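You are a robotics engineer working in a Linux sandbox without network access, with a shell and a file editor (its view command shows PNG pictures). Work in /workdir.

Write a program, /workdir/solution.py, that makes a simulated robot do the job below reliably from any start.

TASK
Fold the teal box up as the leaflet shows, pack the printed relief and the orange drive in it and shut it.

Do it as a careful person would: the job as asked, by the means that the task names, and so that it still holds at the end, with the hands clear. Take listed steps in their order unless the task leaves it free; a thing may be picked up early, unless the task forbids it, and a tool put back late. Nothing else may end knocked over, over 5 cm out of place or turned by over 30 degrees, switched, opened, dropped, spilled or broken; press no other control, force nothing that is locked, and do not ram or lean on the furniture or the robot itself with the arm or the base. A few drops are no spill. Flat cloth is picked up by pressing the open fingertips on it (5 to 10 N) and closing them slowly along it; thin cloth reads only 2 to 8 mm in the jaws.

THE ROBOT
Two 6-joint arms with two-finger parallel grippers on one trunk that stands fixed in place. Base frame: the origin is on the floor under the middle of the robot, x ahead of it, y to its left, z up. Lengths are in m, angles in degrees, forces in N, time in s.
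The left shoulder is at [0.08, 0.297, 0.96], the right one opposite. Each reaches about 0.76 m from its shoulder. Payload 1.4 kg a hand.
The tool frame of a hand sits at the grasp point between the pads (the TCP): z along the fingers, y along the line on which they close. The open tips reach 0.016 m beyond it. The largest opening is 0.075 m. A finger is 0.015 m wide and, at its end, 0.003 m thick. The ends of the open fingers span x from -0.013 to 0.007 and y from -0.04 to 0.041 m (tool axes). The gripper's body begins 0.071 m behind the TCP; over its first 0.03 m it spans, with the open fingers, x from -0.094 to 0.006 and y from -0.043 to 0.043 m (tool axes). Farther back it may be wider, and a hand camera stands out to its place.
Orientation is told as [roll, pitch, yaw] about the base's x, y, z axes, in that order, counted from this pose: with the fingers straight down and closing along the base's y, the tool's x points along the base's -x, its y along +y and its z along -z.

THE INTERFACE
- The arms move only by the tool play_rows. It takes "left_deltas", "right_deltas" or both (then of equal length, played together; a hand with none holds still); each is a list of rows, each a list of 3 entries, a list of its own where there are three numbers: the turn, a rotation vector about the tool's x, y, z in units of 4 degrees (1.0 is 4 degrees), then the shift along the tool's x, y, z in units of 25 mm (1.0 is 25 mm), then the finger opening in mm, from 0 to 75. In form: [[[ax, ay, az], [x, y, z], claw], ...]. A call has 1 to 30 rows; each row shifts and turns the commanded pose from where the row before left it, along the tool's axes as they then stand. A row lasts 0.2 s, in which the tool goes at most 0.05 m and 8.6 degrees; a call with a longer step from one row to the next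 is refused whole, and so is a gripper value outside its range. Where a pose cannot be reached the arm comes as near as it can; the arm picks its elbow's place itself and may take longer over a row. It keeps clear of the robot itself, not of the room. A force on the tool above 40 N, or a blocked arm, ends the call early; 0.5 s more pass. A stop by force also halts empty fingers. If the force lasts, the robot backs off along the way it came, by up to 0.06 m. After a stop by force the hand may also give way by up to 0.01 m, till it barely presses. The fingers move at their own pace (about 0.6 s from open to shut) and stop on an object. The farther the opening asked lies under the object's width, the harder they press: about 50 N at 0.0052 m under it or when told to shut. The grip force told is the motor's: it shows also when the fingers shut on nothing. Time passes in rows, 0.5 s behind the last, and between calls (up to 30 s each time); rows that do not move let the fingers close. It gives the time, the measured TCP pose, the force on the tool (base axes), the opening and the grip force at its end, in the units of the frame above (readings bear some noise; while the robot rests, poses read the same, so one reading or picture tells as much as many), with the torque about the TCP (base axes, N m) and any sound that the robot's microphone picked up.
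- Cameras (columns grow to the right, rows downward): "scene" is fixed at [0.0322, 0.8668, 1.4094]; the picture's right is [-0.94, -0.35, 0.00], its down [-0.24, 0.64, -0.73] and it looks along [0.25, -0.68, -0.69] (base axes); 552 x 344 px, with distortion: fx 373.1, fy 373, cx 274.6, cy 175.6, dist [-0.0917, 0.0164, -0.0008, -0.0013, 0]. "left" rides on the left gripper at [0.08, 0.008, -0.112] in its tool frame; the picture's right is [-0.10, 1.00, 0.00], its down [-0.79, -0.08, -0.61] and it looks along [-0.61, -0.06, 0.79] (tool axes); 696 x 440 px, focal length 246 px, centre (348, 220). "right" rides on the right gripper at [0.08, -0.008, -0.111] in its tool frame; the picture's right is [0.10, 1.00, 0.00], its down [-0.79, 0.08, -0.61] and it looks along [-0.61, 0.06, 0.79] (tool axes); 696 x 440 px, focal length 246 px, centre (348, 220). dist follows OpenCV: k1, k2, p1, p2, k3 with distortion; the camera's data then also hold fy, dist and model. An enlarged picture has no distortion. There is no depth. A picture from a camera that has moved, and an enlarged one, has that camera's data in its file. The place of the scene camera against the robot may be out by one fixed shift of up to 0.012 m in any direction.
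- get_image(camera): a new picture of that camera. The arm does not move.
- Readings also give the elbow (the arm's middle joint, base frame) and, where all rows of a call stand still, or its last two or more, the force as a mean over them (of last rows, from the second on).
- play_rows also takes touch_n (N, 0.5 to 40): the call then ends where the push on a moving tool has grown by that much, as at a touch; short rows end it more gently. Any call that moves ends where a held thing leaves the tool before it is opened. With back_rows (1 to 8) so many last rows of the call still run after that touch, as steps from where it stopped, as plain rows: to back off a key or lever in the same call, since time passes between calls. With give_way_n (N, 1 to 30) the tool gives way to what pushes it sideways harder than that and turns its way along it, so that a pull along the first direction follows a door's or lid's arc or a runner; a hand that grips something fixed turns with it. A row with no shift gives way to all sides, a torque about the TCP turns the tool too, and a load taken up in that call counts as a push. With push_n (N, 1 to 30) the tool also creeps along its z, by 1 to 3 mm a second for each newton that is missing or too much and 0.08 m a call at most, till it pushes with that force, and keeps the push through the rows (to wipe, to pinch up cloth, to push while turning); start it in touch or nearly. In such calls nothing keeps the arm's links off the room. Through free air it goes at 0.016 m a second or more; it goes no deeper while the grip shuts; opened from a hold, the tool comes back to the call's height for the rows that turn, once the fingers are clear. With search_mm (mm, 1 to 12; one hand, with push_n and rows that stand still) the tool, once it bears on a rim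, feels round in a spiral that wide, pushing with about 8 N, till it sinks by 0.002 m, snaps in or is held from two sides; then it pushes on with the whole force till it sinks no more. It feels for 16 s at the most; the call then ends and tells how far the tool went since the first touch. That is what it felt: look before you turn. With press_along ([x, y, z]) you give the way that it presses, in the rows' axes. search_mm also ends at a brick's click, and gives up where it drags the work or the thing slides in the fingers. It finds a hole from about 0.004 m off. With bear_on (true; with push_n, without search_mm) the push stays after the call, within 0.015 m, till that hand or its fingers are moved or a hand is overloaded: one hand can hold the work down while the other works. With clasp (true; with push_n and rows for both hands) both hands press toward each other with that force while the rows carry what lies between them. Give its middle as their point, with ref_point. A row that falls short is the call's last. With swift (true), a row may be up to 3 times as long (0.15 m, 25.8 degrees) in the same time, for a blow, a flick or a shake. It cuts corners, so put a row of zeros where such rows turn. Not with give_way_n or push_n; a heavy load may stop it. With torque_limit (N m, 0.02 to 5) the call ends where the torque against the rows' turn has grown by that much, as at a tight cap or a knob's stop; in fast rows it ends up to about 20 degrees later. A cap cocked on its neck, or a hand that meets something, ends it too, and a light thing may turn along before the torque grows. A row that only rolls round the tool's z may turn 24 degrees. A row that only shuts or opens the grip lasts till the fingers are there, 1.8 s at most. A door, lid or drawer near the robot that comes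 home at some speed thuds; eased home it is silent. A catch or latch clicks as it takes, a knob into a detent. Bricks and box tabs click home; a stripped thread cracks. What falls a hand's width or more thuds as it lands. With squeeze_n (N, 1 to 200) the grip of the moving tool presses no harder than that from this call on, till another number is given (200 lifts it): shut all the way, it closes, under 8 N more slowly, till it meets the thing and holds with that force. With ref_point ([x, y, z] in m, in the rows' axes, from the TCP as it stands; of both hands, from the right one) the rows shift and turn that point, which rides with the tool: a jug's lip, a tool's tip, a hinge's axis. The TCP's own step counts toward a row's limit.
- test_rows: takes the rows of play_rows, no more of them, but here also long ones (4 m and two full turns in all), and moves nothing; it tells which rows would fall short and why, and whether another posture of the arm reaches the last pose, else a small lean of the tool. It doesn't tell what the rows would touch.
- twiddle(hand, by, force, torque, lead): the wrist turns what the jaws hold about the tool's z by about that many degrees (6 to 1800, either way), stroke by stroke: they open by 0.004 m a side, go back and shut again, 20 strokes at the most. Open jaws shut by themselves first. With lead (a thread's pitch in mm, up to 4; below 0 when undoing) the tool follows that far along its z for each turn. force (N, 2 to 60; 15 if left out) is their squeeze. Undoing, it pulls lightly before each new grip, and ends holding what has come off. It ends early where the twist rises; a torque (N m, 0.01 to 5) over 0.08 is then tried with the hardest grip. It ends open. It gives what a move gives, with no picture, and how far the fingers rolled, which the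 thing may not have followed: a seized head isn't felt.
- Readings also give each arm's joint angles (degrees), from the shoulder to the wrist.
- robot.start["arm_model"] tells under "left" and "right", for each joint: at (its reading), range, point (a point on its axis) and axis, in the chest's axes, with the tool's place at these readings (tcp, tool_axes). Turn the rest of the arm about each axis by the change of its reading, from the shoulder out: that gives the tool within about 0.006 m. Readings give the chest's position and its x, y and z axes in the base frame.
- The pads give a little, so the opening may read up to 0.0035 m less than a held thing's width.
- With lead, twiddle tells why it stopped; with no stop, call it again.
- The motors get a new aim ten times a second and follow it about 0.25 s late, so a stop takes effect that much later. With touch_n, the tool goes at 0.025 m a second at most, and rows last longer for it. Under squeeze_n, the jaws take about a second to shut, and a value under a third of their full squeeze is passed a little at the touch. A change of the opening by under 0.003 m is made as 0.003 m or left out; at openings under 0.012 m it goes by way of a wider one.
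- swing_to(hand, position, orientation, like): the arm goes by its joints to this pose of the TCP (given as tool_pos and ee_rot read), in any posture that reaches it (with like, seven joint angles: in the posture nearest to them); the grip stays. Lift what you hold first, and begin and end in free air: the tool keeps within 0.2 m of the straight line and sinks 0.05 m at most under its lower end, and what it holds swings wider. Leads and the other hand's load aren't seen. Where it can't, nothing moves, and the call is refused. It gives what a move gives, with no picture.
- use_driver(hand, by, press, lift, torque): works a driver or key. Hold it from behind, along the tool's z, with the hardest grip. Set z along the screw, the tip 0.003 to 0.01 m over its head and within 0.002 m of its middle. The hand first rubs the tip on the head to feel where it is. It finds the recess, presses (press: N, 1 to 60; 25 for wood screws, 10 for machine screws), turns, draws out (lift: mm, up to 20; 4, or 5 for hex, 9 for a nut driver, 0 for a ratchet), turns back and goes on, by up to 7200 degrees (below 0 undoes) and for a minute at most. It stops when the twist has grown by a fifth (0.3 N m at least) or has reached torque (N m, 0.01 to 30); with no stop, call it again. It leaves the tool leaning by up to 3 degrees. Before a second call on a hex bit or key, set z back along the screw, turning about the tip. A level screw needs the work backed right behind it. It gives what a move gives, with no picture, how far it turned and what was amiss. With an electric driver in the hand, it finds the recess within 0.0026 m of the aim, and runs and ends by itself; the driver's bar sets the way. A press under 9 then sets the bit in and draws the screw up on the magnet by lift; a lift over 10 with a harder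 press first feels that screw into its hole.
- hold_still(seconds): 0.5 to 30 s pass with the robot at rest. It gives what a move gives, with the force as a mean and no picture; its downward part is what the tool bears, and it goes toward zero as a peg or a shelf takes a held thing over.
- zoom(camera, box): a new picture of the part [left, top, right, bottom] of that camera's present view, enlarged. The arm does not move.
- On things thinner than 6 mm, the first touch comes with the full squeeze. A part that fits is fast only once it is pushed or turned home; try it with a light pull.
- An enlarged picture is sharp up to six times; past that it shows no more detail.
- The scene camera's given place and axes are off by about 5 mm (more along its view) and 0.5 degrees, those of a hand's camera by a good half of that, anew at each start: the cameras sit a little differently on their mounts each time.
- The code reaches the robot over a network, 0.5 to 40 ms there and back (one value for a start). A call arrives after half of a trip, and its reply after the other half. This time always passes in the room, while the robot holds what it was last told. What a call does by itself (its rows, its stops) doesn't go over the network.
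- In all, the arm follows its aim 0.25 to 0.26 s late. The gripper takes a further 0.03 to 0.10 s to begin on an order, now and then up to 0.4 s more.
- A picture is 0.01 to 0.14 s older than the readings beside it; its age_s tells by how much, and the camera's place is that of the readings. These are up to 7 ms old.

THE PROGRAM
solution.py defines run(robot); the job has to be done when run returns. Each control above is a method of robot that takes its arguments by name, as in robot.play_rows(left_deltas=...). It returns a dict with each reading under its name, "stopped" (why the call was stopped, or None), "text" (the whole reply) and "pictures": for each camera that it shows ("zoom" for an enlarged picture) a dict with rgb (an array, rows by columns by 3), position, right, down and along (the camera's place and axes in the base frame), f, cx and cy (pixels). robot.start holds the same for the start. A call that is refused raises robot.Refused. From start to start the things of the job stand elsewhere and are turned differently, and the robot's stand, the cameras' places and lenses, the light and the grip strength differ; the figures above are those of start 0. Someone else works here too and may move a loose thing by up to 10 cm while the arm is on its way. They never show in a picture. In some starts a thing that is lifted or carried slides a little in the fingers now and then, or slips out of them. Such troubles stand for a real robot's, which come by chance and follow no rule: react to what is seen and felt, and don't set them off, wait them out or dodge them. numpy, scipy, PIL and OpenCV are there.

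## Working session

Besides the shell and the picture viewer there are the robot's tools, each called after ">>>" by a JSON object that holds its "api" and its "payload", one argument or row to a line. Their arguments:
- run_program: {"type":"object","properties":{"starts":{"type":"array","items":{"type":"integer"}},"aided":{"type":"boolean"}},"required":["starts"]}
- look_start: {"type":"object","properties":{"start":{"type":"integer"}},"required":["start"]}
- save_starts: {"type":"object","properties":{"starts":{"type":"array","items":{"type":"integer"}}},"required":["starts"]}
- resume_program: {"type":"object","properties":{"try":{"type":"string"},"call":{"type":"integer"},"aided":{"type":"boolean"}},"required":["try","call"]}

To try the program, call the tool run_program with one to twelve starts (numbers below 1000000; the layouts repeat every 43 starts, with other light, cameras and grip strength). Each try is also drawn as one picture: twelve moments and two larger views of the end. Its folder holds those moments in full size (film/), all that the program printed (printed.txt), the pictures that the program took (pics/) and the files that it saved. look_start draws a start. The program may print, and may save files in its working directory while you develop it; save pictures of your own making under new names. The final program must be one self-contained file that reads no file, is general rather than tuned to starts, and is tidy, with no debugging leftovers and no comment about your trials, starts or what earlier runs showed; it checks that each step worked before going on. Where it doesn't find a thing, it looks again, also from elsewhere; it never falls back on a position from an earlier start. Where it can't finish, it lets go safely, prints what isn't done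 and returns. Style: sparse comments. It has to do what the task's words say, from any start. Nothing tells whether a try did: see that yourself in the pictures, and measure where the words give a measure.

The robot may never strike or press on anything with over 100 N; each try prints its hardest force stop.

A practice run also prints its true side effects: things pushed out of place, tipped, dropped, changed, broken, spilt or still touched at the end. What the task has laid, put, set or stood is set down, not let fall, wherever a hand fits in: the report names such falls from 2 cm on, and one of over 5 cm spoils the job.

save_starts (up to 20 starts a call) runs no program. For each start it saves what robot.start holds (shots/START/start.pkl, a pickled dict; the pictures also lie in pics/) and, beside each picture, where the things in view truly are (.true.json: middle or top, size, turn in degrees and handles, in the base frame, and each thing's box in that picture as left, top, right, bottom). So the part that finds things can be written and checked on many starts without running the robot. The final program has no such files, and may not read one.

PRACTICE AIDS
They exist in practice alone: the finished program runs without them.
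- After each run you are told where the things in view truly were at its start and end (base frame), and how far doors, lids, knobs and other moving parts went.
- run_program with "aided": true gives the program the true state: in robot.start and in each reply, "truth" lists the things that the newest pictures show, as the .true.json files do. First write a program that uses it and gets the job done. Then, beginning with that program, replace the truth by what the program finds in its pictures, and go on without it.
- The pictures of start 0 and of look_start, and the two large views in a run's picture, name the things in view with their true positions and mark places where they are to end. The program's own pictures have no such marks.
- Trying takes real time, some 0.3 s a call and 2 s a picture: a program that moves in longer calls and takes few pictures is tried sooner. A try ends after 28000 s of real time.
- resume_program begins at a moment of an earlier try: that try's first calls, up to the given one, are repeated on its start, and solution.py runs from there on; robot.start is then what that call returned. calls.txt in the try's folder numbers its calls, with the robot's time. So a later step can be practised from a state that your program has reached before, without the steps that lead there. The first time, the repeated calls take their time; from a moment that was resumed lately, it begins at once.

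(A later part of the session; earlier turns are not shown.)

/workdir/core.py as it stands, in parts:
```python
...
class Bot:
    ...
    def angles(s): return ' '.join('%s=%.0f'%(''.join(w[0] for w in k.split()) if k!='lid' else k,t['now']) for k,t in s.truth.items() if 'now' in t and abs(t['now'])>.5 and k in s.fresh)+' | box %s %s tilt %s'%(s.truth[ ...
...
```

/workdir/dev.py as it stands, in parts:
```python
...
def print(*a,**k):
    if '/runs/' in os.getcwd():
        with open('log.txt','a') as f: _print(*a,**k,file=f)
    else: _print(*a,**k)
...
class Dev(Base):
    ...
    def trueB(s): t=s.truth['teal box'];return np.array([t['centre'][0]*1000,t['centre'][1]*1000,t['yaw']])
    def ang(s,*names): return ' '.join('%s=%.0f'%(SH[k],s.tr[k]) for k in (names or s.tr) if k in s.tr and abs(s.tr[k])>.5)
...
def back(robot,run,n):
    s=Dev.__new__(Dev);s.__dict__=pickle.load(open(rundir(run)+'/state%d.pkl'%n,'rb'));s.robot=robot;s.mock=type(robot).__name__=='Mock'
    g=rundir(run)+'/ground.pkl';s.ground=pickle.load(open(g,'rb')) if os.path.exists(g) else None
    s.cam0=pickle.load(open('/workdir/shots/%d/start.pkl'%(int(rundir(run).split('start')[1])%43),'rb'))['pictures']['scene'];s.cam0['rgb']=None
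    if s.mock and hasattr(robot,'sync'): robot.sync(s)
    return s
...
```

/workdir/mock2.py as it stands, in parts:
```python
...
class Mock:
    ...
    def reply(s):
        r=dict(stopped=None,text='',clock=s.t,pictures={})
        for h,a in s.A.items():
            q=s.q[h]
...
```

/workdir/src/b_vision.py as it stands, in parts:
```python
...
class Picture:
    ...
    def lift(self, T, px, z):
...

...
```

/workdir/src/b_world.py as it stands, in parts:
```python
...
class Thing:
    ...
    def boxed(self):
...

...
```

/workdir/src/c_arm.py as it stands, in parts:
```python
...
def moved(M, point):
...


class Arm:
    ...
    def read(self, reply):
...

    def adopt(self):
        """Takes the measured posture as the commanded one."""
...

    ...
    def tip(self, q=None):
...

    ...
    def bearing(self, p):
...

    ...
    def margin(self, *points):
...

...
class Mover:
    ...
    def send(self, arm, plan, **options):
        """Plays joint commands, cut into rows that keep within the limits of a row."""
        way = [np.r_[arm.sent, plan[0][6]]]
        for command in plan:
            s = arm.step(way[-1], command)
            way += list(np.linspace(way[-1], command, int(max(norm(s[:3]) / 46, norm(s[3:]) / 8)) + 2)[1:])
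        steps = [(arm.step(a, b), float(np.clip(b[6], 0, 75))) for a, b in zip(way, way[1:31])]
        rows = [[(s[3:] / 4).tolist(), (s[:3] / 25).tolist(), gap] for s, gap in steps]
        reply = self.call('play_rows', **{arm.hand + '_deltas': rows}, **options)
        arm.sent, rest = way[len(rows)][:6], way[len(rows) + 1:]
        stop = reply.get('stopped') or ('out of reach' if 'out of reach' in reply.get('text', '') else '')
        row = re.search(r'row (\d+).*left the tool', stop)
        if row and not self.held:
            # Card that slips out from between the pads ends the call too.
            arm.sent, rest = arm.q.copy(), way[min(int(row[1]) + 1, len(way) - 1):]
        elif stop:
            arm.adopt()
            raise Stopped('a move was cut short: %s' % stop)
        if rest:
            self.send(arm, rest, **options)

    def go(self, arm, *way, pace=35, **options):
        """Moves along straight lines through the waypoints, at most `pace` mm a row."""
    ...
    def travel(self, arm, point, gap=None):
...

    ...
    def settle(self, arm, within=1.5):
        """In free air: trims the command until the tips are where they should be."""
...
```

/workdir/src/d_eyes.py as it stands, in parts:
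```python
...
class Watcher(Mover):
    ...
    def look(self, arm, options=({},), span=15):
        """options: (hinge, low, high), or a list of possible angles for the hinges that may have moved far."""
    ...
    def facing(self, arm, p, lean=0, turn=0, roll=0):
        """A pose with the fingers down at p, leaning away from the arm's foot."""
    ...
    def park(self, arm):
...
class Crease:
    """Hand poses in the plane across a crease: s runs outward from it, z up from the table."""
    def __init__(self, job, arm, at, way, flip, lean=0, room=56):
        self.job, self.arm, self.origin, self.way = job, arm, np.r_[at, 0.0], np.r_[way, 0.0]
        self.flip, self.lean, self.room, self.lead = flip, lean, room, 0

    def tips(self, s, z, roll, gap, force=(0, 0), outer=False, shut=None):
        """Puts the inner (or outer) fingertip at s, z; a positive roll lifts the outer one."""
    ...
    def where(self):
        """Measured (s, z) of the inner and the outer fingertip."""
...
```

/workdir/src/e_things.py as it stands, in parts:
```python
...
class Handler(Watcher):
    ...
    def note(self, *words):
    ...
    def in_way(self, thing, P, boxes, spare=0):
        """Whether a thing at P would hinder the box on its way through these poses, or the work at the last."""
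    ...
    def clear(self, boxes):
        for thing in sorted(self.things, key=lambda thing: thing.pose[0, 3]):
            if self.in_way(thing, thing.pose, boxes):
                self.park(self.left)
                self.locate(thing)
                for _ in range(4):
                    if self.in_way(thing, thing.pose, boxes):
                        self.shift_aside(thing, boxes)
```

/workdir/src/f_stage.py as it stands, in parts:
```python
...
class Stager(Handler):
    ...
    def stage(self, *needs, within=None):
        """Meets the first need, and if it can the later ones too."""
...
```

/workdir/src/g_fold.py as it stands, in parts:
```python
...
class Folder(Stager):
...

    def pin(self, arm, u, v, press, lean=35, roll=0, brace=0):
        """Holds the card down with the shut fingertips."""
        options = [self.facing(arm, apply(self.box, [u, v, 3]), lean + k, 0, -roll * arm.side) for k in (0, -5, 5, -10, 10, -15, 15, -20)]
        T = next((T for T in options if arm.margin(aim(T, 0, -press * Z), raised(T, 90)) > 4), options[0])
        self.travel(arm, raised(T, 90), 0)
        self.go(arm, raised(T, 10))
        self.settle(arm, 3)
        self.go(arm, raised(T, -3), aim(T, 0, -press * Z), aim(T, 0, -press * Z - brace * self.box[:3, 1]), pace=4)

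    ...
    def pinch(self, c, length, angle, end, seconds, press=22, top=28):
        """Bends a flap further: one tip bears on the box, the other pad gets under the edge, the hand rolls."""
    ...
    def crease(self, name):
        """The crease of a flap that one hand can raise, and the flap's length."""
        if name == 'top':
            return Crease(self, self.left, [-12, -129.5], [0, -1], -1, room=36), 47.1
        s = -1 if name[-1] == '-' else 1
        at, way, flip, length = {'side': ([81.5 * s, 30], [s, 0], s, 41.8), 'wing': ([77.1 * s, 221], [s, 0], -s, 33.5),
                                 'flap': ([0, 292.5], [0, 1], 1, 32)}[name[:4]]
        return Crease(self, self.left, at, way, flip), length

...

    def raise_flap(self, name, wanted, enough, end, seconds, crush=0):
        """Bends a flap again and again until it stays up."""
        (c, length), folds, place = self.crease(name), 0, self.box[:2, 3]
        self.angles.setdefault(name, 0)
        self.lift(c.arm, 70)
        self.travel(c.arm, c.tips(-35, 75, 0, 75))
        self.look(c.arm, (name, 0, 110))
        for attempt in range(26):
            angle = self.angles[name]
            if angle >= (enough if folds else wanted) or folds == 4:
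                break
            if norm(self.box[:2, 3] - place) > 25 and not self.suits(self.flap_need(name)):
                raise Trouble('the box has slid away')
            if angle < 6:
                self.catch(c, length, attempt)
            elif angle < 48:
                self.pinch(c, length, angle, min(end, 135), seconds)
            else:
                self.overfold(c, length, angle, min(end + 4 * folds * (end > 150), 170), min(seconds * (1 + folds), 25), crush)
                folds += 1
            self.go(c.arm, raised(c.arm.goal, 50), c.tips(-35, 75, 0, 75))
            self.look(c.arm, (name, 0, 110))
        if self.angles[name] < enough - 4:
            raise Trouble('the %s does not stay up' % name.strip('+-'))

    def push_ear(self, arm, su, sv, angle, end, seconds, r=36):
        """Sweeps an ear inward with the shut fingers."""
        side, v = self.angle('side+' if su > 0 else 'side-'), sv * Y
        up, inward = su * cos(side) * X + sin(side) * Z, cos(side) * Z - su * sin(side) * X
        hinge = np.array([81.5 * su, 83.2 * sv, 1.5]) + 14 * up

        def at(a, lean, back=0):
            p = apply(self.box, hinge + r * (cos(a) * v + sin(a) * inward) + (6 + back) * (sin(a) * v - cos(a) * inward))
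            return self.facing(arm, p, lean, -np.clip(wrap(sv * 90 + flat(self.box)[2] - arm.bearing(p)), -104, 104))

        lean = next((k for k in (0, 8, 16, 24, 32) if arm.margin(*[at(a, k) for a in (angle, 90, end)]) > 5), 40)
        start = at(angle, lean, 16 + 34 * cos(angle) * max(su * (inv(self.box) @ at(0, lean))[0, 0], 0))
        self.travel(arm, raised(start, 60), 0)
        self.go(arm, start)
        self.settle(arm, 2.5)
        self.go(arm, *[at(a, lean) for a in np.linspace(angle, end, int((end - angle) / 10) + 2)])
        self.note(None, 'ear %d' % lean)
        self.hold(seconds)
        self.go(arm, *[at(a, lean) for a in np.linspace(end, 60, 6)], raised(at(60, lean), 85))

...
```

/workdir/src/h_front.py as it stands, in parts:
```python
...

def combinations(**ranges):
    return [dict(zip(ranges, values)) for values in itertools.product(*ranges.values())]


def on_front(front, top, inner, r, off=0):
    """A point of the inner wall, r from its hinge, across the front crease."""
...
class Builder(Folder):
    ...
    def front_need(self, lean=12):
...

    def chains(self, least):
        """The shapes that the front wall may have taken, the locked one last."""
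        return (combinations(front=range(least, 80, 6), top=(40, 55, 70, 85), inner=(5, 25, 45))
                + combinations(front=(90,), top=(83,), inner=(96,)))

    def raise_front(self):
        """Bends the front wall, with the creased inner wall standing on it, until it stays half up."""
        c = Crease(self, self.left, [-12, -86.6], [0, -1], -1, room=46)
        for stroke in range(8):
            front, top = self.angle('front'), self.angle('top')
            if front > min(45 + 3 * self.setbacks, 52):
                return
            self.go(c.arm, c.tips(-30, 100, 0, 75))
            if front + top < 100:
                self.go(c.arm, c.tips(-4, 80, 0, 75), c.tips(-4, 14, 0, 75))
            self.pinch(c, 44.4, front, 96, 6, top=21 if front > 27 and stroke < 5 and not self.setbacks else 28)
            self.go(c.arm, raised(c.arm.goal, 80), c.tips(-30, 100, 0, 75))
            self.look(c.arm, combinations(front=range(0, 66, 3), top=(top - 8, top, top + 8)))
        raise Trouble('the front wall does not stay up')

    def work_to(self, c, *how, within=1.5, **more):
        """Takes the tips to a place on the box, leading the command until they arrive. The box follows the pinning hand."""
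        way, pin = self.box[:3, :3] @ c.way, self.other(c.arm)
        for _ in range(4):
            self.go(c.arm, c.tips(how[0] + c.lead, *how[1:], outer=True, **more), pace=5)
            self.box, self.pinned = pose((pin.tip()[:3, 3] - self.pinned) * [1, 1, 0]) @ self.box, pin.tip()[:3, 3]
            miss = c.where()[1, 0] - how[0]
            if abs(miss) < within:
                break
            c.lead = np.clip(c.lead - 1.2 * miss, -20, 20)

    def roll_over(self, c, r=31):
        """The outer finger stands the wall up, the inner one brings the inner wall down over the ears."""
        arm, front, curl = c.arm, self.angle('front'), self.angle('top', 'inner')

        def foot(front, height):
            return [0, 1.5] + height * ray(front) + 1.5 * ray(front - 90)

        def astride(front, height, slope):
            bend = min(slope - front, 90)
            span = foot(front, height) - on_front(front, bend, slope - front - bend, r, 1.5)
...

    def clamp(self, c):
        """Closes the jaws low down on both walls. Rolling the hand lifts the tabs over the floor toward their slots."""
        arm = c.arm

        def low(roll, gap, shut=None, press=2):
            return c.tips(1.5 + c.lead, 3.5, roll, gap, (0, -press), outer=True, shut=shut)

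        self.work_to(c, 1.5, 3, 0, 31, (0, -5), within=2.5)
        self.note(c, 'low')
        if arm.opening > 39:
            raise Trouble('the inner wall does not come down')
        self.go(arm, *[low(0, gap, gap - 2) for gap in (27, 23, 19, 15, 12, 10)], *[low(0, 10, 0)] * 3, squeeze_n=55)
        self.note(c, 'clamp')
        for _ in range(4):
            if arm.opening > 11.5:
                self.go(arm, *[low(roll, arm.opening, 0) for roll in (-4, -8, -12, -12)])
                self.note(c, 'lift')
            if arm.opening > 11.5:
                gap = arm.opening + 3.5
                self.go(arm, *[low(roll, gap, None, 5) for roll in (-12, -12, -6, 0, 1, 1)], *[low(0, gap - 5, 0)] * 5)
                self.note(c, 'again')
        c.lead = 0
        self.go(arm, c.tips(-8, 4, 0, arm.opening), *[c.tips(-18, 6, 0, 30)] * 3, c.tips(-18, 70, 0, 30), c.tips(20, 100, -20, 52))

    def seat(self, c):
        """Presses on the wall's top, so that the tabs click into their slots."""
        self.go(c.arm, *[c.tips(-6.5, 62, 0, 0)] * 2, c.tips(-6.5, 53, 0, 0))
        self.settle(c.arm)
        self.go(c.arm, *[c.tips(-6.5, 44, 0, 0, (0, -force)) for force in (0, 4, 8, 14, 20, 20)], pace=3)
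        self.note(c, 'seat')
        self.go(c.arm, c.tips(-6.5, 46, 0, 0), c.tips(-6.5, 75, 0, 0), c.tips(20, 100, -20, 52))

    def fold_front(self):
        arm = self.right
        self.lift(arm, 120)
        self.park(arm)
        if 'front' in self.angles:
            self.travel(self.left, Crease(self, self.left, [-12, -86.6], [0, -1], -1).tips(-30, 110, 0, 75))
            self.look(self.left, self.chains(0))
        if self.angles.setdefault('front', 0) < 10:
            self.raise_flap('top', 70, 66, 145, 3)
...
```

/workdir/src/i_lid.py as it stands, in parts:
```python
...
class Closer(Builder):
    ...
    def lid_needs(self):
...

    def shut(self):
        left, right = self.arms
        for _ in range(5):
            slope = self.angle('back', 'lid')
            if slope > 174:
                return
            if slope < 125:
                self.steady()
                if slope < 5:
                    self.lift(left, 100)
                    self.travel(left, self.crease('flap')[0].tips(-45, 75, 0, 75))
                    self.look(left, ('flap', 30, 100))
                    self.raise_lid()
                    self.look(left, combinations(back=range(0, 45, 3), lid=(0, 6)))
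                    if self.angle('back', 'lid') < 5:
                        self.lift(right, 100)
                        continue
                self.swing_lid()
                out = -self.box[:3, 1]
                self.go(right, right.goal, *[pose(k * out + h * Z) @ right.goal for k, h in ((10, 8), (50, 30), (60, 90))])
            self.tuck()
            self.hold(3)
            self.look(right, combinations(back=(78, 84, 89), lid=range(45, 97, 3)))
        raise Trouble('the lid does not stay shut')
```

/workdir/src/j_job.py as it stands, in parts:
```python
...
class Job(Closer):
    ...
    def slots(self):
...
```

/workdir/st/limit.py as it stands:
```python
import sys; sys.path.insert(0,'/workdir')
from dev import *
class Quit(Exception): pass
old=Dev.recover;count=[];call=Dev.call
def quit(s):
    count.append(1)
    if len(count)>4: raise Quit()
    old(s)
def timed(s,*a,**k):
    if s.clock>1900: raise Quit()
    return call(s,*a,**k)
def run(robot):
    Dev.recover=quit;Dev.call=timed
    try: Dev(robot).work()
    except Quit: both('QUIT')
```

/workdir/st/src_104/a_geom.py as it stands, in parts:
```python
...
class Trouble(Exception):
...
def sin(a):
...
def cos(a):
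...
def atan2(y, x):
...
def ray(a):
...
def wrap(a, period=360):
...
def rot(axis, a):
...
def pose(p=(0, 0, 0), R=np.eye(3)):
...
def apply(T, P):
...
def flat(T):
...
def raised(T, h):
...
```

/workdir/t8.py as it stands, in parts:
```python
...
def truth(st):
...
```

```bash
cd /workdir; cat > hist2.py <<'E'
from dev import *
run,st,a,b=map(int,sys.argv[1:5])
for n in range(a,b+1):
    try: s=back(None,(run,st),n)
    except FileNotFoundError: continue
    c=Crease(s,s.right,[0,-86.6],[0,-1],-1);w=c.where();t=s.truth['teal box']
    print(n,'B',s.trueB(),'z%.1f'%(t['centre'][2]*1000),'est',flat(s.box)[:2],'pin',s.left.tip()[:3,3],'LF',s.left.force,'out',w[1],'F',s.right.force[1:],s.ang('front','top','inner','back'))
E
python3 hist2.py 105 20 884 898; echo; python3 hist2.py 105 18 1050 1058
```

```text
884 B [469. 134.  -7.] z741.0 est [476.9 134.2] pin [484.  195.2 746.9] LF [ 1.3  2.7 15. ] out [137.3  64.3] F [-0.5  0.2] fro=47 top=64 inn=11
885 B [469. 134.  -7.] z741.0 est [476.9 134.2] pin [484.  195.2 746.9] LF [ 0.9  1.8 14.4] out [35.2 13.9] F [-1.   0.2] fro=47 top=64 inn=11
886 B [469. 134.  -7.] z741.0 est [476.9 134.2] pin [484.  195.2 746.9] LF [ 0.8  2.7 14.2] out [ 9.  23.5] F [-7.3 -0.2] fro=81 top=64 inn=11
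887 B [469. 134.  -7.] z741.0 est [476.9 134.2] pin [484.  195.2 746.9] LF [ 0.6  3.3 15.4] out [11.4 20. ] F [-7.6  0.1] fro=82 top=63 inn=11
888 B [470. 135.  -7.] z741.0 est [476.8 134.3] pin [484.2 195.7 746.5] LF [ 0.3  3.3 15.1] out [ 6.7 20.6] F [-13.2   4.5] fro=92 top=59 inn=11
889 B [471. 136.  -6.] z741.0 est [477.  134.7] pin [484.7 196.  746.8] LF [ 0.   5.1 17.2] out [ 6.3 20.9] F [-12.3   4.7] fro=92 top=59 inn=11
890 B [472. 138.  -5.] z741.0 est [477.5 135. ] pin [484.9 196.7 746.7] LF [ 0.6  4.1 17.6] out [ 4.6 19.8] F [-12.7   4.1] fro=92 top=59 inn=11
891 B [475. 140.  -4.] z742.0 est [477.8 135.7] pin [485.5 199.1 746.6] LF [ 0.2  5.  17.3] out [ 2.7 21.3] F [-10.9   1.1] fro=91 top=62 inn=18
892 B [475. 146.  -4.] z742.0 est [478.3 138.1] pin [488.5 199.  749.7] LF [ 0.7  0.8 -0.1] out [ 8.6 19. ] F [0.3 0.9] fro=82 top=77 inn=14
893 B [476. 165.  -5.] z742.0 est [478.3 138.1] pin [489.6 203.  749.3] LF [-0.9  4.4  5.7] out [-20.2  30.1] F [-5.4 -1. ] fro=91 top=64 inn=11
894 B [476. 165.  -5.] z742.0 est [482.4 142. ] pin [489.6 203.8 749.3] LF [-0.4  2.3  4.3] out [-9.4 31.6] F [-0.4 -0.6] fro=79 top=64 inn=11
895 B [476. 165.  -5.] z742.0 est [482.4 142.8] pin [489.5 203.8 749.4] LF [-0.3  1.5  4.8] out [-0.4 38. ] F [ 0.6 -2.5] fro=68 top=64 inn=11 bac=1
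896 B [476. 166.  -5.] z741.0 est [482.3 142.8] pin [489.6 203.8 749.5] LF [-0.5  0.1  0.6] out [ 9.6 30.2] F [-0.5  2.2] fro=55 top=92 inn=13
897 B [476. 166.  -5.] z741.0 est [482.5 142.8] pin [489.6 203.8 749.5] LF [-0.7  1.2  0.5] out [ 2.3 28.7] F [-0.3  2.5] fro=61 top=92 inn=13
898 B [476. 166.  -5.] z741.0 est [482.5 142.8] pin [489.5 203.7 749.5] LF [0.1 0.4 0.6] out [ 2.8 28.7] F [0.4 5.7] fro=62 top=95 inn=16

1050 B [408. 181.  11.] z741.0 est [399.2 190.8] pin [388.3 256.1 748.5] LF [ 0.9 -0.3 -0.2] out [4.4 6.9] F [-4.5  9.3] fro=90 top=99 inn=43
1051 B [408. 181.  11.] z741.0 est [399.2 190.8] pin [388.3 256.1 748.5] LF [-0.1 -0.3  0.6] out [4.6 6.6] F [-3.7  8.3] fro=90 top=99 inn=43
1052 B [408. 181.  11.] z741.0 est [399.2 190.8] pin [388.3 256.1 748.5] LF [-0.6  0.1 -0.1] out [4.6 6.6] F [-4.1  8.4] fro=90 top=99 inn=43
1053 B [408. 181.  11.] z742.0 est [399.2 190.8] pin [388.3 256.  748.5] LF [-1.  -0.3 -0.6] out [3.  7.6] F [ 1.2 -0.4] fro=90 top=99 inn=49
1054 B [408. 181.  11.] z742.0 est [399.2 190.8] pin [388.3 256.  748.4] LF [0.1 0.5 0.1] out [3.  4.4] F [-5.9 10. ] fro=90 top=99 inn=49
1055 B [408. 200.  11.] z741.0 est [399.2 190.8] pin [388.3 256.  748.4] LF [0.  0.3 0.1] out [-2.9 -4.1] F [-1.9  3.7] fro=90 top=98 inn=50
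1056 B [408. 204.  10.] z742.0 est [399.2 190.8] pin [388.9 255.9 749.4] LF [-0.5  0.6  0.9] out [-20.5  10.4] F [0.4 2.8] fro=90 top=68 inn=112 bac=-1
1057 B [406. 176.   9.] z741.0 est [399.2 190.8] pin [389.3 255.5 749.5] LF [ 0.3  0.1 -0.6] out [77.  71.8] F [-0.7 -0.5] fro=54 top=68 inn=51
1058 B [406. 176.   9.] z741.0 est [399.2 190.8] pin [389.3 255.5 749.5] LF [-0.3 -0.4 -0.4] out [70.8 72.9] F [-1.1 -1.7] fro=54 top=68 inn=51
```

```bash
cd /workdir; awk '/>> raise_flap top/{p=1} />> raise_front/{p=0} p' runs/105_start8/log.txt | cut -c1-150 | head -40; echo; awk '$1>=1094' runs/105_start18/log.txt | grep -v "^Trouble" | cut -c1-150 | head -32
```

```text
349 >> raise_flap top t=552
353 look l 209 0.77 [387.1 131.1  -8.6] [-6.9 -0.9  0.4] top=1/0
359 sq in [-16.9   1.9] out [47.6 -0.1] F [ 0.  -5.4 21.9] gap 64.6 10 s-=86 fe-=83
360 roll in [-13.2   5.6] out [40.7 29.3] F [-0.6 -6.1 20.4] gap 58.9 9 top=14 inn=24
364 look l 211 0.60 [387.5 129.2  -8.9] [-7.5 -2.8  0.1] top=6/1 inn=0/6
370 sq in [-14.6   2.9] out [46.5  0.6] F [-1.2 -2.7 22.2] gap 61.1 15 top=1 inn=6
371 roll in [-7.5  4.7] out [37.  24.1] F [-0.1 -6.8 15.3] gap 48.6 8 fe+=78 top=13 inn=27
375 look l 212 0.53 [390.9 131.3  -9.8] [-7.1 -2.7  0.2] top=7/1 inn=0/8
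380 sq in [-17.7   3.3] out [48.4  2.1] F [-0.7 -0.6 22.1] gap 66.2 7 top=1 inn=8
381 roll in [-22.6   3.5] out [29.5 30.2] F [ 0.4  0.  22.9] gap 58.6 0 top=16 inn=38
386 look l 198 0.74 [390.9 130.6  -9.8] [-7.1 -3.4  0.2] top=13/2 inn=0/16
391 sq in [-18.1   3.4] out [45.9  2.4] F [-1.  -0.3 22. ] gap 64.0 14 top=2 inn=17
392 roll in [-22.6   3.5] out [27.5 29.2] F [ 0.6 -0.7 22.9] gap 56.3 0 top=17 inn=41
397 look l 205 0.76 [391.4 131.2  -9.9] [-6.6 -2.8  0.1] top=16/3 inn=0/19
402 sq in [-19.8   3.7] out [45.8  2.5] F [ 0.1  0.3 23.3] gap 65.6 6 top=4 inn=19
403 roll in [-24.5   3.7] out [26.7 29.5] F [ 0.1 -0.8 22.4] gap 57.3 0 top=18 inn=45
408 look l 209 0.77 [390.9 130.8  -9.9] [-7.1 -3.2  0.1] top=19/6 inn=0/22
413 sq in [-20.6   3. ] out [43.7  1.8] F [ 0.4 -0.8 23.4] gap 64.3 8 top=6 inn=23
414 roll in [-25.7   3.8] out [23.5 28.5] F [ 0.  -0.8 23.5] gap 55.0 0 top=20 inn=51
419 look l 200 0.57 [390.9 130.9  -9.8] [-7.1 -3.1  0.2] top=19/7 inn=0/26
424 sq in [-19.6   3.2] out [41.2  1.8] F [-0.5  1.7 22. ] gap 60.8 7 top=7 inn=30
425 roll in [-26.9   3.8] out [23.  28.6] F [ 0.5  0.3 22.2] gap 55.7 0 top=19 inn=51
430 look l 207 0.76 [391.3 131.   -9.8] [-7.7 -3.   0.2] top=19/7 inn=0/27
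435 sq in [-19.8   3.2] out [42.3  1.7] F [-0.2  0.1 21.8] gap 62.1 1 top=8 inn=27
436 roll in [-25.8   3.6] out [23.  28.2] F [ 0.3 -0.2 22.9] gap 54.7 0 top=20 inn=51
441 look l 202 0.75 [390.9 130.5  -9.9] [-8.1 -2.5  0.1] top=42/6 inn=0/27
445 sq in [-25.    3.2] out [41.6  2.2] F [ 0.6 -0.2 22.9] gap 66.6 9 top=6 inn=28
446 roll in [-29.5   3.5] out [11.5 24. ] F [ 0.  -0.1 23.7] gap 45.8 0 top=21 inn=73
447 over in [-27.8   3.9] out [-7.7 14.4] F [ 0.1 -1.1 23.5] gap 22.7 2 inn=120
452 look l 205 0.52 [391.1 130.2 -10.1] [-7.9 -2.8 -0.1] top=76/9 inn=0/68

ground 245.0 -505.0 [0, 695, 685, 670]
1094 look r 89 0.91 [392.7 193.7   9. ] [-10.3   8.7   0. ] top=71/66
1094 >> roll_over t=1646
1097 up in [-45.5  76. ] out [ 4. 26.] F [-0.7 -7.3  0.5] gap 70.4 2 fro=91 fe-=92 top=64
1098 175 in [-34.5  49.9] out [ 3.6 28. ] F [ 0.4 -4.1  0.5] gap 43.9 2 
1102 185 in [-29.9  24. ] out [9.3 5. ] F [-1.  -5.5  6.7] gap 43.5 1 s-=89 fro=84 fe-=89 top=69 fe+=89 inn=69
1106 200 in [-31.8  21.2] out [5.9 5.6] F [-1.1 -3.6  8.7] gap 40.8 2 
1110 215 in [-29.5  16.8] out [4.  5.3] F [-0.2 -4.   8.4] gap 35.4 2 inn=73
1111 228 in [-25.9  17.2] out [2.5 5.8] F [ 0.2 -3.9  9.2] gap 30.6 2 fro=86 inn=81
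1115 low in [-26.7   7.8] out [4.6 8.8] F [-0.6 -3.6 10.9] gap 31.3 5 fro=91 fe-=91 top=80 fe+=91 inn=69
1116 clamp in [-7.3  7.3] out [1.5 7.8] F [ 0.1 -5.7  5. ] gap 8.8 58 top=69 inn=111
1119 look r 154 0.86 [390.8 191.8   9.4] [-12.2   6.8   0.4] fro=90/90 top=83/70 inn=96/106
1119 >> seat t=1672
1123 seat in [-16.6   8.2] out [-16.6   8.2] F [-1.2  1.7 11. ] gap 0.0 44 fe-=90 fe+=90 inn=106
1126 look r 194 0.85 [390.2 189.7   9.4] [-12.8   5.7   0.4] fro=90/90 top=83/70 inn=96/106
1126 >> seat t=1682
1131 seat in [-17.2   8.5] out [-17.2   8.5] F [ 1.9  4.3 10.7] gap 0.0 42 
1134 look r 127 0.92 [391.6 190.6   9.7] [-11.4   8.6   0.7] fro=90/89 top=83/70 inn=96/105
1135 >> crease_lid t=1694
1137 >> drag [370. 140.   0.] t=1699
1151 look l 254 0.83 [368.7 132.1  -0.2] [-12.3   3.1   0.8] top=83/71 inn=96/104
1151 >> raise_flap wing+ t=1720
1155 look l 119 0.98 [369.  132.9  -0.4] [-12.    3.9   0.6] w+=2/0 top=83/71 inn=96/104
1161 sq in [-15.6   2.3] out [35.6  0. ] F [ 4.8  0.2 22. ] gap 51.3 16 inn=104
1162 roll in [-14.4   1.8] out [16.6 14.9] F [ 3.6  1.  12.4] gap 33.7 0 w+=11 top=71
1166 look l 119 0.98 [369.5 133.3  -0.3] [-11.5   4.3   0.7] w+=14/11 top=83/71 inn=96/103
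1171 sq in [-31.5   2. ] out [35.8  1.6] F [ 1.  -0.5 20. ] gap 67.3 11 w+=13 inn=103
1172 roll in [-35.2   2.8] out [10.6 26.9] F [ 1.7 -0.1 14.3] gap 51.7 4 w+=66
1177 look l 106 0.90 [369.4 132.8   0.4] [-10.6   4.8   0.4] w+=34/34 top=83/72
1182 sq in [-42.3   1.4] out [30.5  0.5] F [ 1.1 -0.3 21.5] gap 72.8 4 w+=36 top=72 inn=100
1183 roll in [-42.6   1.8] out [ 2.1 24.8] F [ 0.1 -0.4 18.8] gap 50.3 0 w+=98
1184 over in [-37.7   2.8] out [-9.3 18.2] F [-0.1 -0.2 18.1] gap 32.3 1 w+=128
```

```bash
cd /workdir; grep -n -E ">>|Trouble" runs/105_start4/log.txt | cut -c1-110 | tail -22; awk '/>> raise_flap top/{p=1} p' runs/105_start4/log.txt | cut -c1-130 | head -44
```

```text
28:84 >> raise_flap side+ t=114
82:Trouble: a move was cut short: stopped in row 9 (left hand): the force on the tool passed its limit at 40 N
83:259 >> recover t=390
85:268 >> fold_sides t=406
86:269 >> raise_flap side+ t=407
166:Trouble: the side does not stay up
167:539 >> recover t=830
169:548 >> fold_sides t=845
170:549 >> raise_flap side+ t=846
189:Trouble: a move was cut short: stopped in row 3 (left hand): the force on the tool passed its limit at 40 
190:604 >> recover t=934
192:613 >> fold_sides t=950
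193:614 >> raise_flap side+ t=951
243:Trouble: the box has slid away
244:786 >> recover t=1217
246:795 >> fold_sides t=1232
247:795 >> drag [380. 140.   0.] t=1232
249:807 >> raise_flap side+ t=1246
304:1000 >> raise_flap side- t=1550
336:1106 >> tuck_ears t=1726
349:1171 >> build_front t=1864
354:1185 >> raise_flap top t=1884
1185 >> raise_flap top t=1884
1189 look l 252 0.91 [405.6 135.6  -5.7] [-13.4   1.6   0.3] top=2/0
1195 sq in [-15.   2.] out [47.1  0.1] F [ 1.4 -5.1 21.4] gap 62.2 16 fe-=80
1196 roll in [-9.   6.6] out [37.6 27.7] F [ 0.4 -5.9 15.5] gap 51.2 5 top=18 inn=13
QUIT
```

```bash
cd /workdir; for s in 14 18; do echo == $s; awk '/>> raise_flap wing-/{p=1} p' runs/105_start$s/log.txt | grep -E "look|Trouble|>>|STOP|over|roll" | sed 's/\] \[[^]]*\]/]/' | cut -c1-120 | head -24; done; grep -B14 -m1 "an ear does not" runs/105_start20/log.txt | cut -c1-130
```

```text
== 14
1204 >> raise_flap wing- t=1894
1208 look l 103 0.94 [415.4 144.2   0.2] w-=1/1
== 18
1198 >> raise_flap wing- t=1803
1202 look l 108 0.96 [367.8 132.8   0.3] w-=1/0 fro=89/53 top=83/76 inn=96/52
1207 roll in [-9.7  1.8] out [28.8 19.8] F [-4.4  0.6 20.4] gap 42.5 10 w-=38
1211 look l 105 0.95 [364.9 133.3   0.3] w-=15/15 fro=89/53 top=83/76 inn=96/52
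1217 STOP stopped in row 1 (left hand): the force on the tool passed its limit at 40 N (the readings are from after the 
Trouble: a move was cut short: stopped in row 1 (left hand): the force on the tool passed its limit at 40 N (the reading
617 look l 106 0.88 [414.9 117.8   8. ] [-2.1 -5.2 -1. ] s-=79/80 fe+=0/-10 be+=0/-10
622 overfold in [-52.    4.4] out [-16.8  23.5] F [-0.9  0.1 19. ] gap 40.0 0 s-=132
623 crush in [-54.2  12.5] out [-21.6  18.5] F [-3.9  0.4 18.3] gap 33.2 4 s-=143 fe-=-12 be-=-12
624 held in [-56.1  10.7] out [-23.4  16.3] F [-4.5  1.8 17.8] gap 33.2 3 s-=148 fe-=-28 be-=-29
629 look l 93 0.71 [415.5 115.3   8.1] [-1.5 -6.7 -0.9] s-=88/88 fe-=0/-12 be-=0/-12 fe+=0/-10 be+=0/-10
629 >> tuck_ears t=960
637 ear 0 s-=88 fe-=-12 be-=-12 s+=83 be+=159
641 look l 105 0.90 [416.4 116.    8.9] [-0.6 -6.  -0.1] be+=92/92 fe-=0/-12 be-=0/-12 fe+=0/-10
644 ear 0 s-=109 be-=18 bac=-5 be+=92 lid=4
648 look l 172 0.92 [427.2 113.8   3.4] [-2.8 -5.2 -0.6] be-=3/3 fe-=0/-12 fe+=0/-10
653 ear 0 s-=111 be-=8 bac=-2 lid=1
657 look l 162 0.93 [439.3 112.8  -3.2] [-3.7 -6.2 -1.2] be-=5/5 fe-=0/-12 fe+=0/-10
662 ear 0 s-=102 be-=29 bac=-4 lid=4
666 look l 163 0.92 [448.  106.5  -6.4] [-4.  -6.5 -1.4] be-=13/13 fe-=0/-12 fe+=0/-10
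Trouble: an ear does not stay in
```

```bash
cd /workdir; for d in runs/104_* runs/105_*; do f=$d/log.txt; [ -f $f ] || f=$d/printed.txt; grep -B2 "STOP.*40 N" $f | sed 's/STOP stopped in/STOP/; s/: the force on.*//' | cut -c1-125 | sed "s|^|${d#runs/} |"; done | grep -v -- "--$" | head -50; grep -m1 -h "STOP.*40 N" runs/105_start18/log.txt; sed -n 1216,1219p runs/105_start18/calls.txt | cut -c1-250
```

```text
104_start17 449 roll in [-13.    4.9] out [17.7 17.7] F [ 2.6  0.9 15.5] gap 33.3 0 w+=5
104_start17 452 look l 124 0.95 [389.9 164.5  -4.6] [-1.1  2.5  0.4] w+=9/5
104_start17 457 STOP row 12 (left hand)
104_start20 551 175 in [-48.7  74.8] out [-13.8  49.1] F [-0.2  0.4  0.1] gap 43.4 0 fe-=83 fro=52 top=37 fe+=82
104_start20 555 185 in [-12.2  17.9] out [28.7  2.6] F [-1.5 -7.4 10.3] gap 43.7 2 fro=19 top=30
104_start20 556 STOP row 2 (right hand)
104_start24 165 look l 198 0.90 [428.6 138.8 -11. ] [-11.4  11.8   0. ] s+=5/8
104_start24 170 sq in [-6.5  2.4] out [46.6  0.8] F [ 4.3 -1.5 19.3] gap 53.1 10 
104_start24 171 STOP row 9 (left hand)
104_start24 386 >> raise_flap top t=628
104_start24 389 look l 212 0.82 [450.2 117.5  -9.1] [-4.8  6.5 -0.1] top=2/0
104_start24 393 STOP row 1 (left hand)
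104_start7 354 roll in [-24.8  -0. ] out [13.3 13.8] F [ 2.2 -2.6  9.9] gap 40.6 0 
104_start7 357 look l 175 0.81 [317.2 154.6 -12.2] [-16.8  -1.4  -0.2] s+=1/6
104_start7 363 STOP row 4 (left hand)
105_start0 40 >> put [ 390. -200.  -50.] t=52
105_start0 48 spy relief 0.96 1.00 [ 391. -202.  130.] [ 4. -4.  0.]
105_start0 55 STOP row 9 (left hand)
105_start10 79 look l 189 0.98 [394.4 139.    2.5] [ 2.4 -0.  -0.5] s+=7/6
105_start10 83 sq in [-27.4   4.2] out [44.3  3.2] F [-1.2  1.3 22.7] gap 71.7 5 
105_start10 84 STOP row 7 (left hand)
105_start18 751 >> raise_flap top t=1170
105_start18 755 look l 240 0.87 [397.1 122.   10.8] [-12.9   5.    0.8] top=2/0
105_start18 759 STOP row 1 (left hand)
105_start18 1211 look l 105 0.95 [364.9 133.3   0.3] [-13.1   5.3   0.3] w-=15/15 fro=89/53 top=83/76 inn=96/52
105_start18 1216 sq in [-29.5  -0.2] out [34.4 -0.3] F [ 1.   0.1 21. ] gap 63.9 13 w-=16
105_start18 1217 STOP row 1 (left hand)
105_start4 249 roll in [-27.7   4.2] out [18.7 28.8] F [ 1.8 -1.1 16.7] gap 52.5 0 s+=71
105_start4 254 look l 115 0.97 [382.7 160.   -1.1] [-13.3   2.   -0.1] s+=10/44
105_start4 259 STOP row 9 (left hand)
105_start4 600 look l 167 0.99 [431.9 147.7   7.9] [-14.1   2.7  -0.1] s+=19/24
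105_start4 603 sq in [-28.    2.4] out [41.9  1.7] F [ 2.  -1.  20.8] gap 69.9 10 s+=25
105_start4 604 STOP row 3 (left hand)
105_start8 519 roll in [-35.4   3.7] out [ 1.9 22.1] F [-0.4 -0.9 24.4] gap 41.6 0 s+=76 fe+=145 fro=99 top=13 s-=73 fe-=134
105_start8 524 look l 176 0.56 [398.3 142.8  -9.6] [-3.7  1.8  0.4] fro=45/57 top=82/9 s-=84/71 inn=0/65
105_start8 530 STOP row 9 (left hand)
759 STOP stopped in row 1 (left hand): the force on the tool passed its limit at 40 N (the readings are from after the stop); the commanded pose is now the measured one
1216 1826.3 s play_rows
1217 1826.8 s play_rows
```

```bash
cd /workdir; cp -r src st/src_105
python3 - <<'E'
import re
def sub(f,a,b):
    s=open(f).read(); assert s.count(a)==1,(f,a,s.count(a)); open(f,'w').write(s.replace(a,b))
sub('src/c_arm.py','''            # Card that slips out from between the pads ends the call too.
            arm.sent, rest = arm.q.copy(), way[min(int(row[1]) + 1, len(way) - 1):]
        elif stop:
            arm.adopt()
            raise''','''            # Card that slips out from between the pads ends the call too, and takes the other hand's push away.
            other, rest = self.other(arm), way[min(int(row[1]) + 1, len(way) - 1):]
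            push, arm.sent, other.sent = np.linspace(other.q, other.sent, 4)[1:], arm.q.copy(), other.q.copy()
            if other.wrench.any():
                self.send(other, [np.r_[q, other.gap] for q in push])
        elif stop:
            for halted in self.arms if reply.get('stopped') else [arm]:
                halted.adopt()
            raise''')
sub('src/g_fold.py','''    def pin(self, arm, u, v, press, lean=35, roll=0, brace=0):''','''    def pin(self, arm, u, v, press, lean=35, roll=0, brace=0, height=3):''')
sub('src/g_fold.py','apply(self.box, [u, v, 3]), lean + k','apply(self.box, [u, v, height]), lean + k')
sub('src/g_fold.py','''        if name == 'top':
            return Crease(self, self.left, [-12, -129.5], [0, -1], -1, room=36), 47.1
''','''        if name == 'top':
            length = 40.3 if self.angle('inner') > self.angle('top') + 10 else 47.1
            return Crease(self, self.left, [-12, length - 176.6], [0, -1], -1, room=36), length
''')
sub('src/g_fold.py','''    def raise_flap(self, name, wanted, enough, end, seconds, crush=0):
        """Bends a flap again and again until it stays up."""
        (c, length), folds, place = self.crease(name), 0, self.box[:2, 3]
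        self.angles.setdefault(name, 0)
        self.lift(c.arm, 70)
        self.travel(c.arm, c.tips(-35, 75, 0, 75))
        self.look(c.arm, (name, 0, 110))
        for attempt in range(26):
            angle = self.angles[name]
''','''    def gauge(self, name):
        """Looks how far up a flap stands. The inner wall hangs on two creases, and either may give."""
        if name != 'top':
            self.look(self.left, (name, 0, 110))
            return self.angle(name)
        self.look(self.left, [dict(zip(pair, (0.9 * a, 0.1 * a))) for a in range(0, 120, 3) for pair in (('top', 'inner'), ('inner', 'top'))])
        return self.angle('top', 'inner')

    def raise_flap(self, name, wanted, enough, end, seconds, crush=0):
        """Bends a flap again and again until it stays up."""
        view, folds, place = self.crease(name)[0], 0, self.box[:2, 3]
        self.lift(view.arm, 70)
        self.travel(view.arm, view.tips(-35, 75, 0, 75))
        for attempt in range(27):
            angle = self.gauge(name)
            c, length = self.crease(name)
''')
sub('src/g_fold.py','''if angle >= (enough if folds else wanted) or folds == 4:''','''if angle >= (enough if folds else wanted) or folds == 4 or attempt == 26:''')
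sub('src/g_fold.py','''            self.go(c.arm, raised(c.arm.goal, 50), c.tips(-35, 75, 0, 75))
            self.look(c.arm, (name, 0, 110))
        if self.angles[name] < enough - 4:''','''            self.go(c.arm, raised(c.arm.goal, 50), view.tips(-35, 75, 0, 75))
        if angle < enough - 4:''')
sub('src/g_fold.py','''        hinge = np.array([81.5 * su, 83.2 * sv, 1.5]) + 14 * up

        def at(a, lean, back=0):
            p = apply(self.box, hinge + r * (cos(a) * v + sin(a) * inward) + (6 + back) * (sin(a) * v - cos(a) * inward))
            return self.facing(arm, p, lean, -np.clip(wrap(sv * 90 + flat(self.box)[2] - arm.bearing(p)), -104, 104))
''','''
        def at(a, lean, back=0):
            # The tip starts low and ahead of the finger; a push higher up would bend the side instead.
            early = max(cos(a), 0)
            hinge = np.array([81.5 * su, 83.2 * sv, 1.5]) + (14 - 7 * early) * up
            p = apply(self.box, hinge + r * (cos(a) * v + sin(a) * inward) + (6 + back) * (sin(a) * v - cos(a) * inward))
            T = self.facing(arm, p, lean, -np.clip(wrap(sv * 90 + flat(self.box)[2] - arm.bearing(p)), -104, 104))
            return pose(p, rot(self.box[:3, 1], -12 * early * (su < 0)) @ T[:3, :3])
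''')
sub('src/g_fold.py','''"""Sweeps an ear inward with the shut fingers."""''','''"""Sweeps an ear inward with the shut fingers."""''')
sub('src/g_fold.py','start = at(angle, lean, 16 + 34','start = at(angle, lean, 20 + 34')

s=open('src/h_front.py').read()
a=s.index('    def chains(self');b=s.index('    def clamp(self')
s=s[:a]+'''    def chains(self, least):
        """The shapes that the front wall may have taken, the locked one last."""
        fronts = range(least, 80, 6)
        return (combinations(front=fronts, top=(40, 55, 70, 85), inner=(5, 25, 45))
                + combinations(front=fronts, top=(10, 35), inner=(60, 75, 90)) + combinations(front=(90,), top=(83,), inner=(96,)))

    def raise_front(self):
        """Bends the front wall, with the creased inner wall standing on it, until it stays half up."""
        c = Crease(self, self.left, [-12, -86.6], [0, -1], -1, room=46)
        for stroke in range(8):
            front, top = self.angle('front'), self.angle('top')
            if front > min(45 + 3 * self.setbacks, 52):
                return
            self.go(c.arm, c.tips(-30, 100, 0, 75))
            if self.angle('front', 'top', 'inner') < 100:
                self.go(c.arm, c.tips(-4, 80, 0, 75), c.tips(-4, 14, 0, 75))
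            self.pinch(c, 42.9 + 6.8 * cos(top), front, 96, 6, top=21 if front > 27 and stroke < 5 and not self.setbacks else 28)
            self.go(c.arm, raised(c.arm.goal, 80), c.tips(-30, 100, 0, 75))
            self.look(c.arm, combinations(front=range(0, 66, 3), top=(top - 8, top, top + 8)))
        raise Trouble('the front wall does not stay up')

    def anchor(self, c):
        """The outer fingertip lies against the upright wall, which tells where the box is."""
        self.box, c.lead = self.box @ pose((c.where()[1, 0] - 1.5) * c.way), np.zeros(2)

    def work_to(self, c, s, z, *how, within=1.5):
        """Takes the outer tip to a place on the wall, leading the command until it arrives."""
        for _ in range(4):
            self.go(c.arm, c.tips(*([s, z] + c.lead), *how, outer=True), pace=5)
            miss = c.where()[1] - [s, z]
            if abs(miss[0]) < within and miss[1] < 5:
                break
            c.lead = np.clip(c.lead - [1.2, 0.8] * miss, [-12, -9], [12, 0])

    def roll_over(self, c, r=31):
        """The outer finger stands the wall up, the inner one brings the inner wall down over the ears."""
        arm, front, curl = c.arm, self.angle('front'), self.angle('top', 'inner')

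        def foot(front, height):
            return [0, 1.5] + height * ray(front) + 1.5 * ray(front - 90)

        def astride(front, height, slope):
            bend = min(slope - front, 90)
            span = foot(front, height) - on_front(front, bend, slope - front - bend, r, 1.5)
            return *foot(front, height), min(atan2(span[1], span[0]), 0), norm(span)

        self.clicks, start = 0, foot(front, 26) + [5, -5]
        roll, gap = (-45, 70) if curl > 90 else (-55, 75)
        self.go(arm, *[c.tips(*(start + back * ray(90 + roll)), roll, gap, outer=True) for back in (85, 14)])
        self.settle(arm, 2.5)
        self.go(arm, c.tips(*start, roll, gap, outer=True),
                *[c.tips(*foot(a, 26), roll, gap, (a - front) / 7 * ray(a + 90), outer=True) for a in np.linspace(front, 80, 4)],
                *[c.tips(-4, 26, roll, gap, (-6.5, 0), outer=True)] * 3, pace=6, squeeze_n=35)
        self.note(c, 'up')
        if c.where()[1, 1] > 38 or abs(c.where()[1, 0]) > 14:
            raise Trouble('the front wall does not stand up')
        self.anchor(c)
        for height, slope, force in ((26, min(78 + curl, 175), (-6, 0)), (24, 170, (-3, -3)), (20, 185, (-1, -6)), (16, 200, (-1, -7)),
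                                     (13, 215, (-1, -7)), (8, 228, (-1, -6))):
            if slope >= min(78 + curl, 175):
                self.work_to(c, *astride(87, height, slope), force)
                self.note(c, slope)

'''+'''    def clamp(self, c):
        """Closes the jaws low down on both walls. Rolling the hand lifts the tabs over the floor toward their slots."""
        arm = c.arm

        def low(roll, gap, shut=None, press=2):
            return c.tips(1.5 + c.lead[0], 3.5, roll, gap, (0, -press), outer=True, shut=shut)

        self.work_to(c, 1.5, 3, 0, 31, (0, -5), within=2.5)
        self.note(c, 'low')
        if arm.opening > 39 or c.where()[1, 1] > 16:
            raise Trouble('the inner wall does not come down')
        self.go(arm, *[low(0, gap, gap - 2) for gap in (27, 23, 19, 15, 12, 10)], *[low(0, 10, 0)] * 3, squeeze_n=55)
        self.note(c, 'clamp')
        for _ in range(4):
            if arm.opening > 11.5:
                self.go(arm, *[low(roll, arm.opening, 0) for roll in (-4, -8, -12, -12)])
                self.note(c, 'lift')
            if arm.opening > 11.5:
                gap = arm.opening + 3.5
                self.go(arm, *[low(roll, gap, None, 5) for roll in (-12, -12, -6, 0, 1, 1)], *[low(0, gap - 5, 0)] * 5)
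                self.note(c, 'again')
        self.anchor(c)
        if self.clicks < 2:
            self.go(arm, *[low(0, 10, 0, press) for press in (2, 2, 6, 10, 14, 14, 14)], squeeze_n=14)
            self.note(c, 'eased')
        self.go(arm, c.tips(-8, 4, 0, arm.opening), *[c.tips(-18, 6, 0, 30)] * 3, c.tips(-18, 70, 0, 30))

    def seat(self, arm, u):
        """Presses on the wall's top, so that the tabs click into their slots."""
        self.pin(arm, u, -82, 20, 8, height=45)
        self.note(None, 'seat %s' % apply(inv(self.box), arm.tip()[:3, 3]))
        self.lift(arm, 85)

    def fold_front(self):
        arm = self.right
        self.lift(arm, 120)
        self.park(arm)
        if 'front' in self.angles:
            self.travel(self.left, Crease(self, self.left, [-12, -86.6], [0, -1], -1).tips(-30, 110, 0, 75))
            self.look(self.left, self.chains(0))
        if self.angles.setdefault('front', 0) < 10:
            self.raise_flap('top', 70, 66, 145, 3)
        self.raise_front()
        lean = next((k for k in (0, 6, 12) if arm.margin(*[moved(self.box, p) for p in self.front_need(k)[1]]) > 10), 18)
        c, seats = Crease(self, arm, [0, -86.6], [0, -1], -1, lean), [-40, 40, 0]
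        self.pin(self.left, 0, 70, 19, 18, 24, 3)
        self.travel(arm, c.tips(85, 95, -35, 52))
        self.look(arm)
        for _ in range(7):
            if self.angle('front') < 80:
                self.roll_over(c)
                self.clamp(c)
                self.angles.update({'front ear+': 90, 'front ear-': 90, 'side+': 88, 'side-': 88})
            else:
                self.seat(arm, seats.pop())
            self.go(arm, c.tips(20, 100, -20, 52))
            self.look(arm, self.chains(36))
            if self.angle('front') > 80:
                self.angles.update(front=89.5, top=83, inner=96)
                if self.clicks >= 2 or not seats:
                    self.lift(self.left, 100)
                    return
        raise Trouble('the front wall does not lock')
'''
s=s.replace('''def combinations(**ranges):
    return [dict(zip(ranges, values)) for values in itertools.product(*ranges.values())]


''','')
open('src/h_front.py','w').write(s)
open('src/a_geom.py','a').write('''

def combinations(**ranges):
    return [dict(zip(ranges, values)) for values in itertools.product(*ranges.values())]
''')
sub('src/d_eyes.py','self.flip, self.lean, self.room, self.lead = flip, lean, room, 0','self.flip, self.lean, self.room, self.lead = flip, lean, room, np.zeros(2)')
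E
grep -n "'inner' not in\|'back' not in\|in self.angles\|if self.angles" src/*.py
```

```text
src/e_things.py:189:        if 'inner' not in self.angles and ((u < 138) & (v < 200) | (u < 55) & (v < 238)).any():
src/e_things.py:212:        if not self.carry(thing, targets, (10, 0, 20, 30, 38), 58 if self.angles else 36):
src/h_front.py:117:        if 'front' in self.angles:
src/h_front.py:120:        if self.angles.setdefault('front', 0) < 10:
src/j_job.py:18:                self.stage(*map(self.flap_need, names[k:]), self.front_need(), within=None if self.angles else 10)
src/j_job.py:109:        if self.ground and 'back' not in self.angles:
```

```bash
cd /workdir; python3 - <<'E'
def sub(f,a,b):
    s=open(f).read(); assert s.count(a)==1,(f,a,s.count(a)); open(f,'w').write(s.replace(a,b))
sub('src/e_things.py',"if 'inner' not in self.angles and ((u","if self.angle('front') < 80 and ((u")
sub('src/e_things.py',"""            if self.in_way(thing, thing.pose, boxes):
                self.park(self.left)""","""            if not thing.boxed() and self.in_way(thing, thing.pose, boxes):
                self.park(self.left)""")
sub('src/i_lid.py','''    def shut(self):
        left, right = self.arms
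        for _ in range(5):
''','''    def shut(self):
        left, right = self.arms
        if self.angles.setdefault('back', 0) or self.setbacks:
            self.travel(right, Crease(self, right, [-18, -86.6], [0, -1], -1, 10).tips(70, 120, -35, 52))
            shapes = combinations(back=range(0, 91, 10), lid=range(0, 97, 8))
            self.look(right, [k for k in shapes if k['lid'] < k['back'] + 25], 40)
            if self.angle('back', 'lid') < 70:
                self.stage(*self.lid_needs())
        for _ in range(5):
''')
sub('src/i_lid.py',"if self.angles.setdefault('back', 0) or self.setbacks:","self.angles.setdefault('back', 0)\n        if self.setbacks:")
E
grep -n "def look" -A14 mock2.py | head -5; cp st/limit.py solution.py; sh chk.sh 13; sh mall.sh 5 7 8 17 20 24
```

```text
31:    def look(s,b,arm,scans):
32-        s.pics+=1;f0=b.angle('front')
33-        for sc in scans:
34-            if isinstance(sc,tuple): b.angles[sc[0]]=min(max(b.angle(sc[0])*1.5+(90 if 'ear' in sc[0] else 25),sc[1]),sc[2],67 if sc[0]=='lid' else 61 if sc[0]=='flap' else 78 if sc[0]=='top' else 90)
35-            elif len(sc)>1: b.angles.update({k:np.percentile([o[k] for o in sc],55) for k in sc[0]})
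time 513 pics 31 cpu 7 {'push_ear wrist': (218, 83, 'l', 272, 259, 808), 'tuck apart': (21, 264, 'r', 362, 77, 853)}
5: drag 1 take 2 pull 0  time 516 pics 31 cpu 8 push_ear wrist 218 83 l 272 259 808 tuck apart 21 264 r 362 77 853
7: drag 4 take 2 pull 0  time 562 pics 34 cpu 9 push_ear wrist 218 116 l 272 259 808 tuck apart 21 296 r 362 77 853
8: drag 5 take 3 pull 0  time 603 pics 35 cpu 10 push_ear wrist 218 145 l 272 259 808 tuck apart 21 325 r 362 77 853
17: drag 4 take 3 pull 1  time 615 pics 34 cpu 12 push_ear wrist 218 133 l 272 259 808 tuck apart 21 323 r 362 77 853
20: drag 1 take 2 pull 1  time 535 pics 31 cpu 9 push_ear wrist 218 83 l 272 259 808 tuck apart 21 273 r 362 77 853
24: drag 1 take 2 pull 0  time 514 pics 31 cpu 7 push_ear wrist 218 83 l 272 259 808 tuck apart 21 264 r 362 77 853
```

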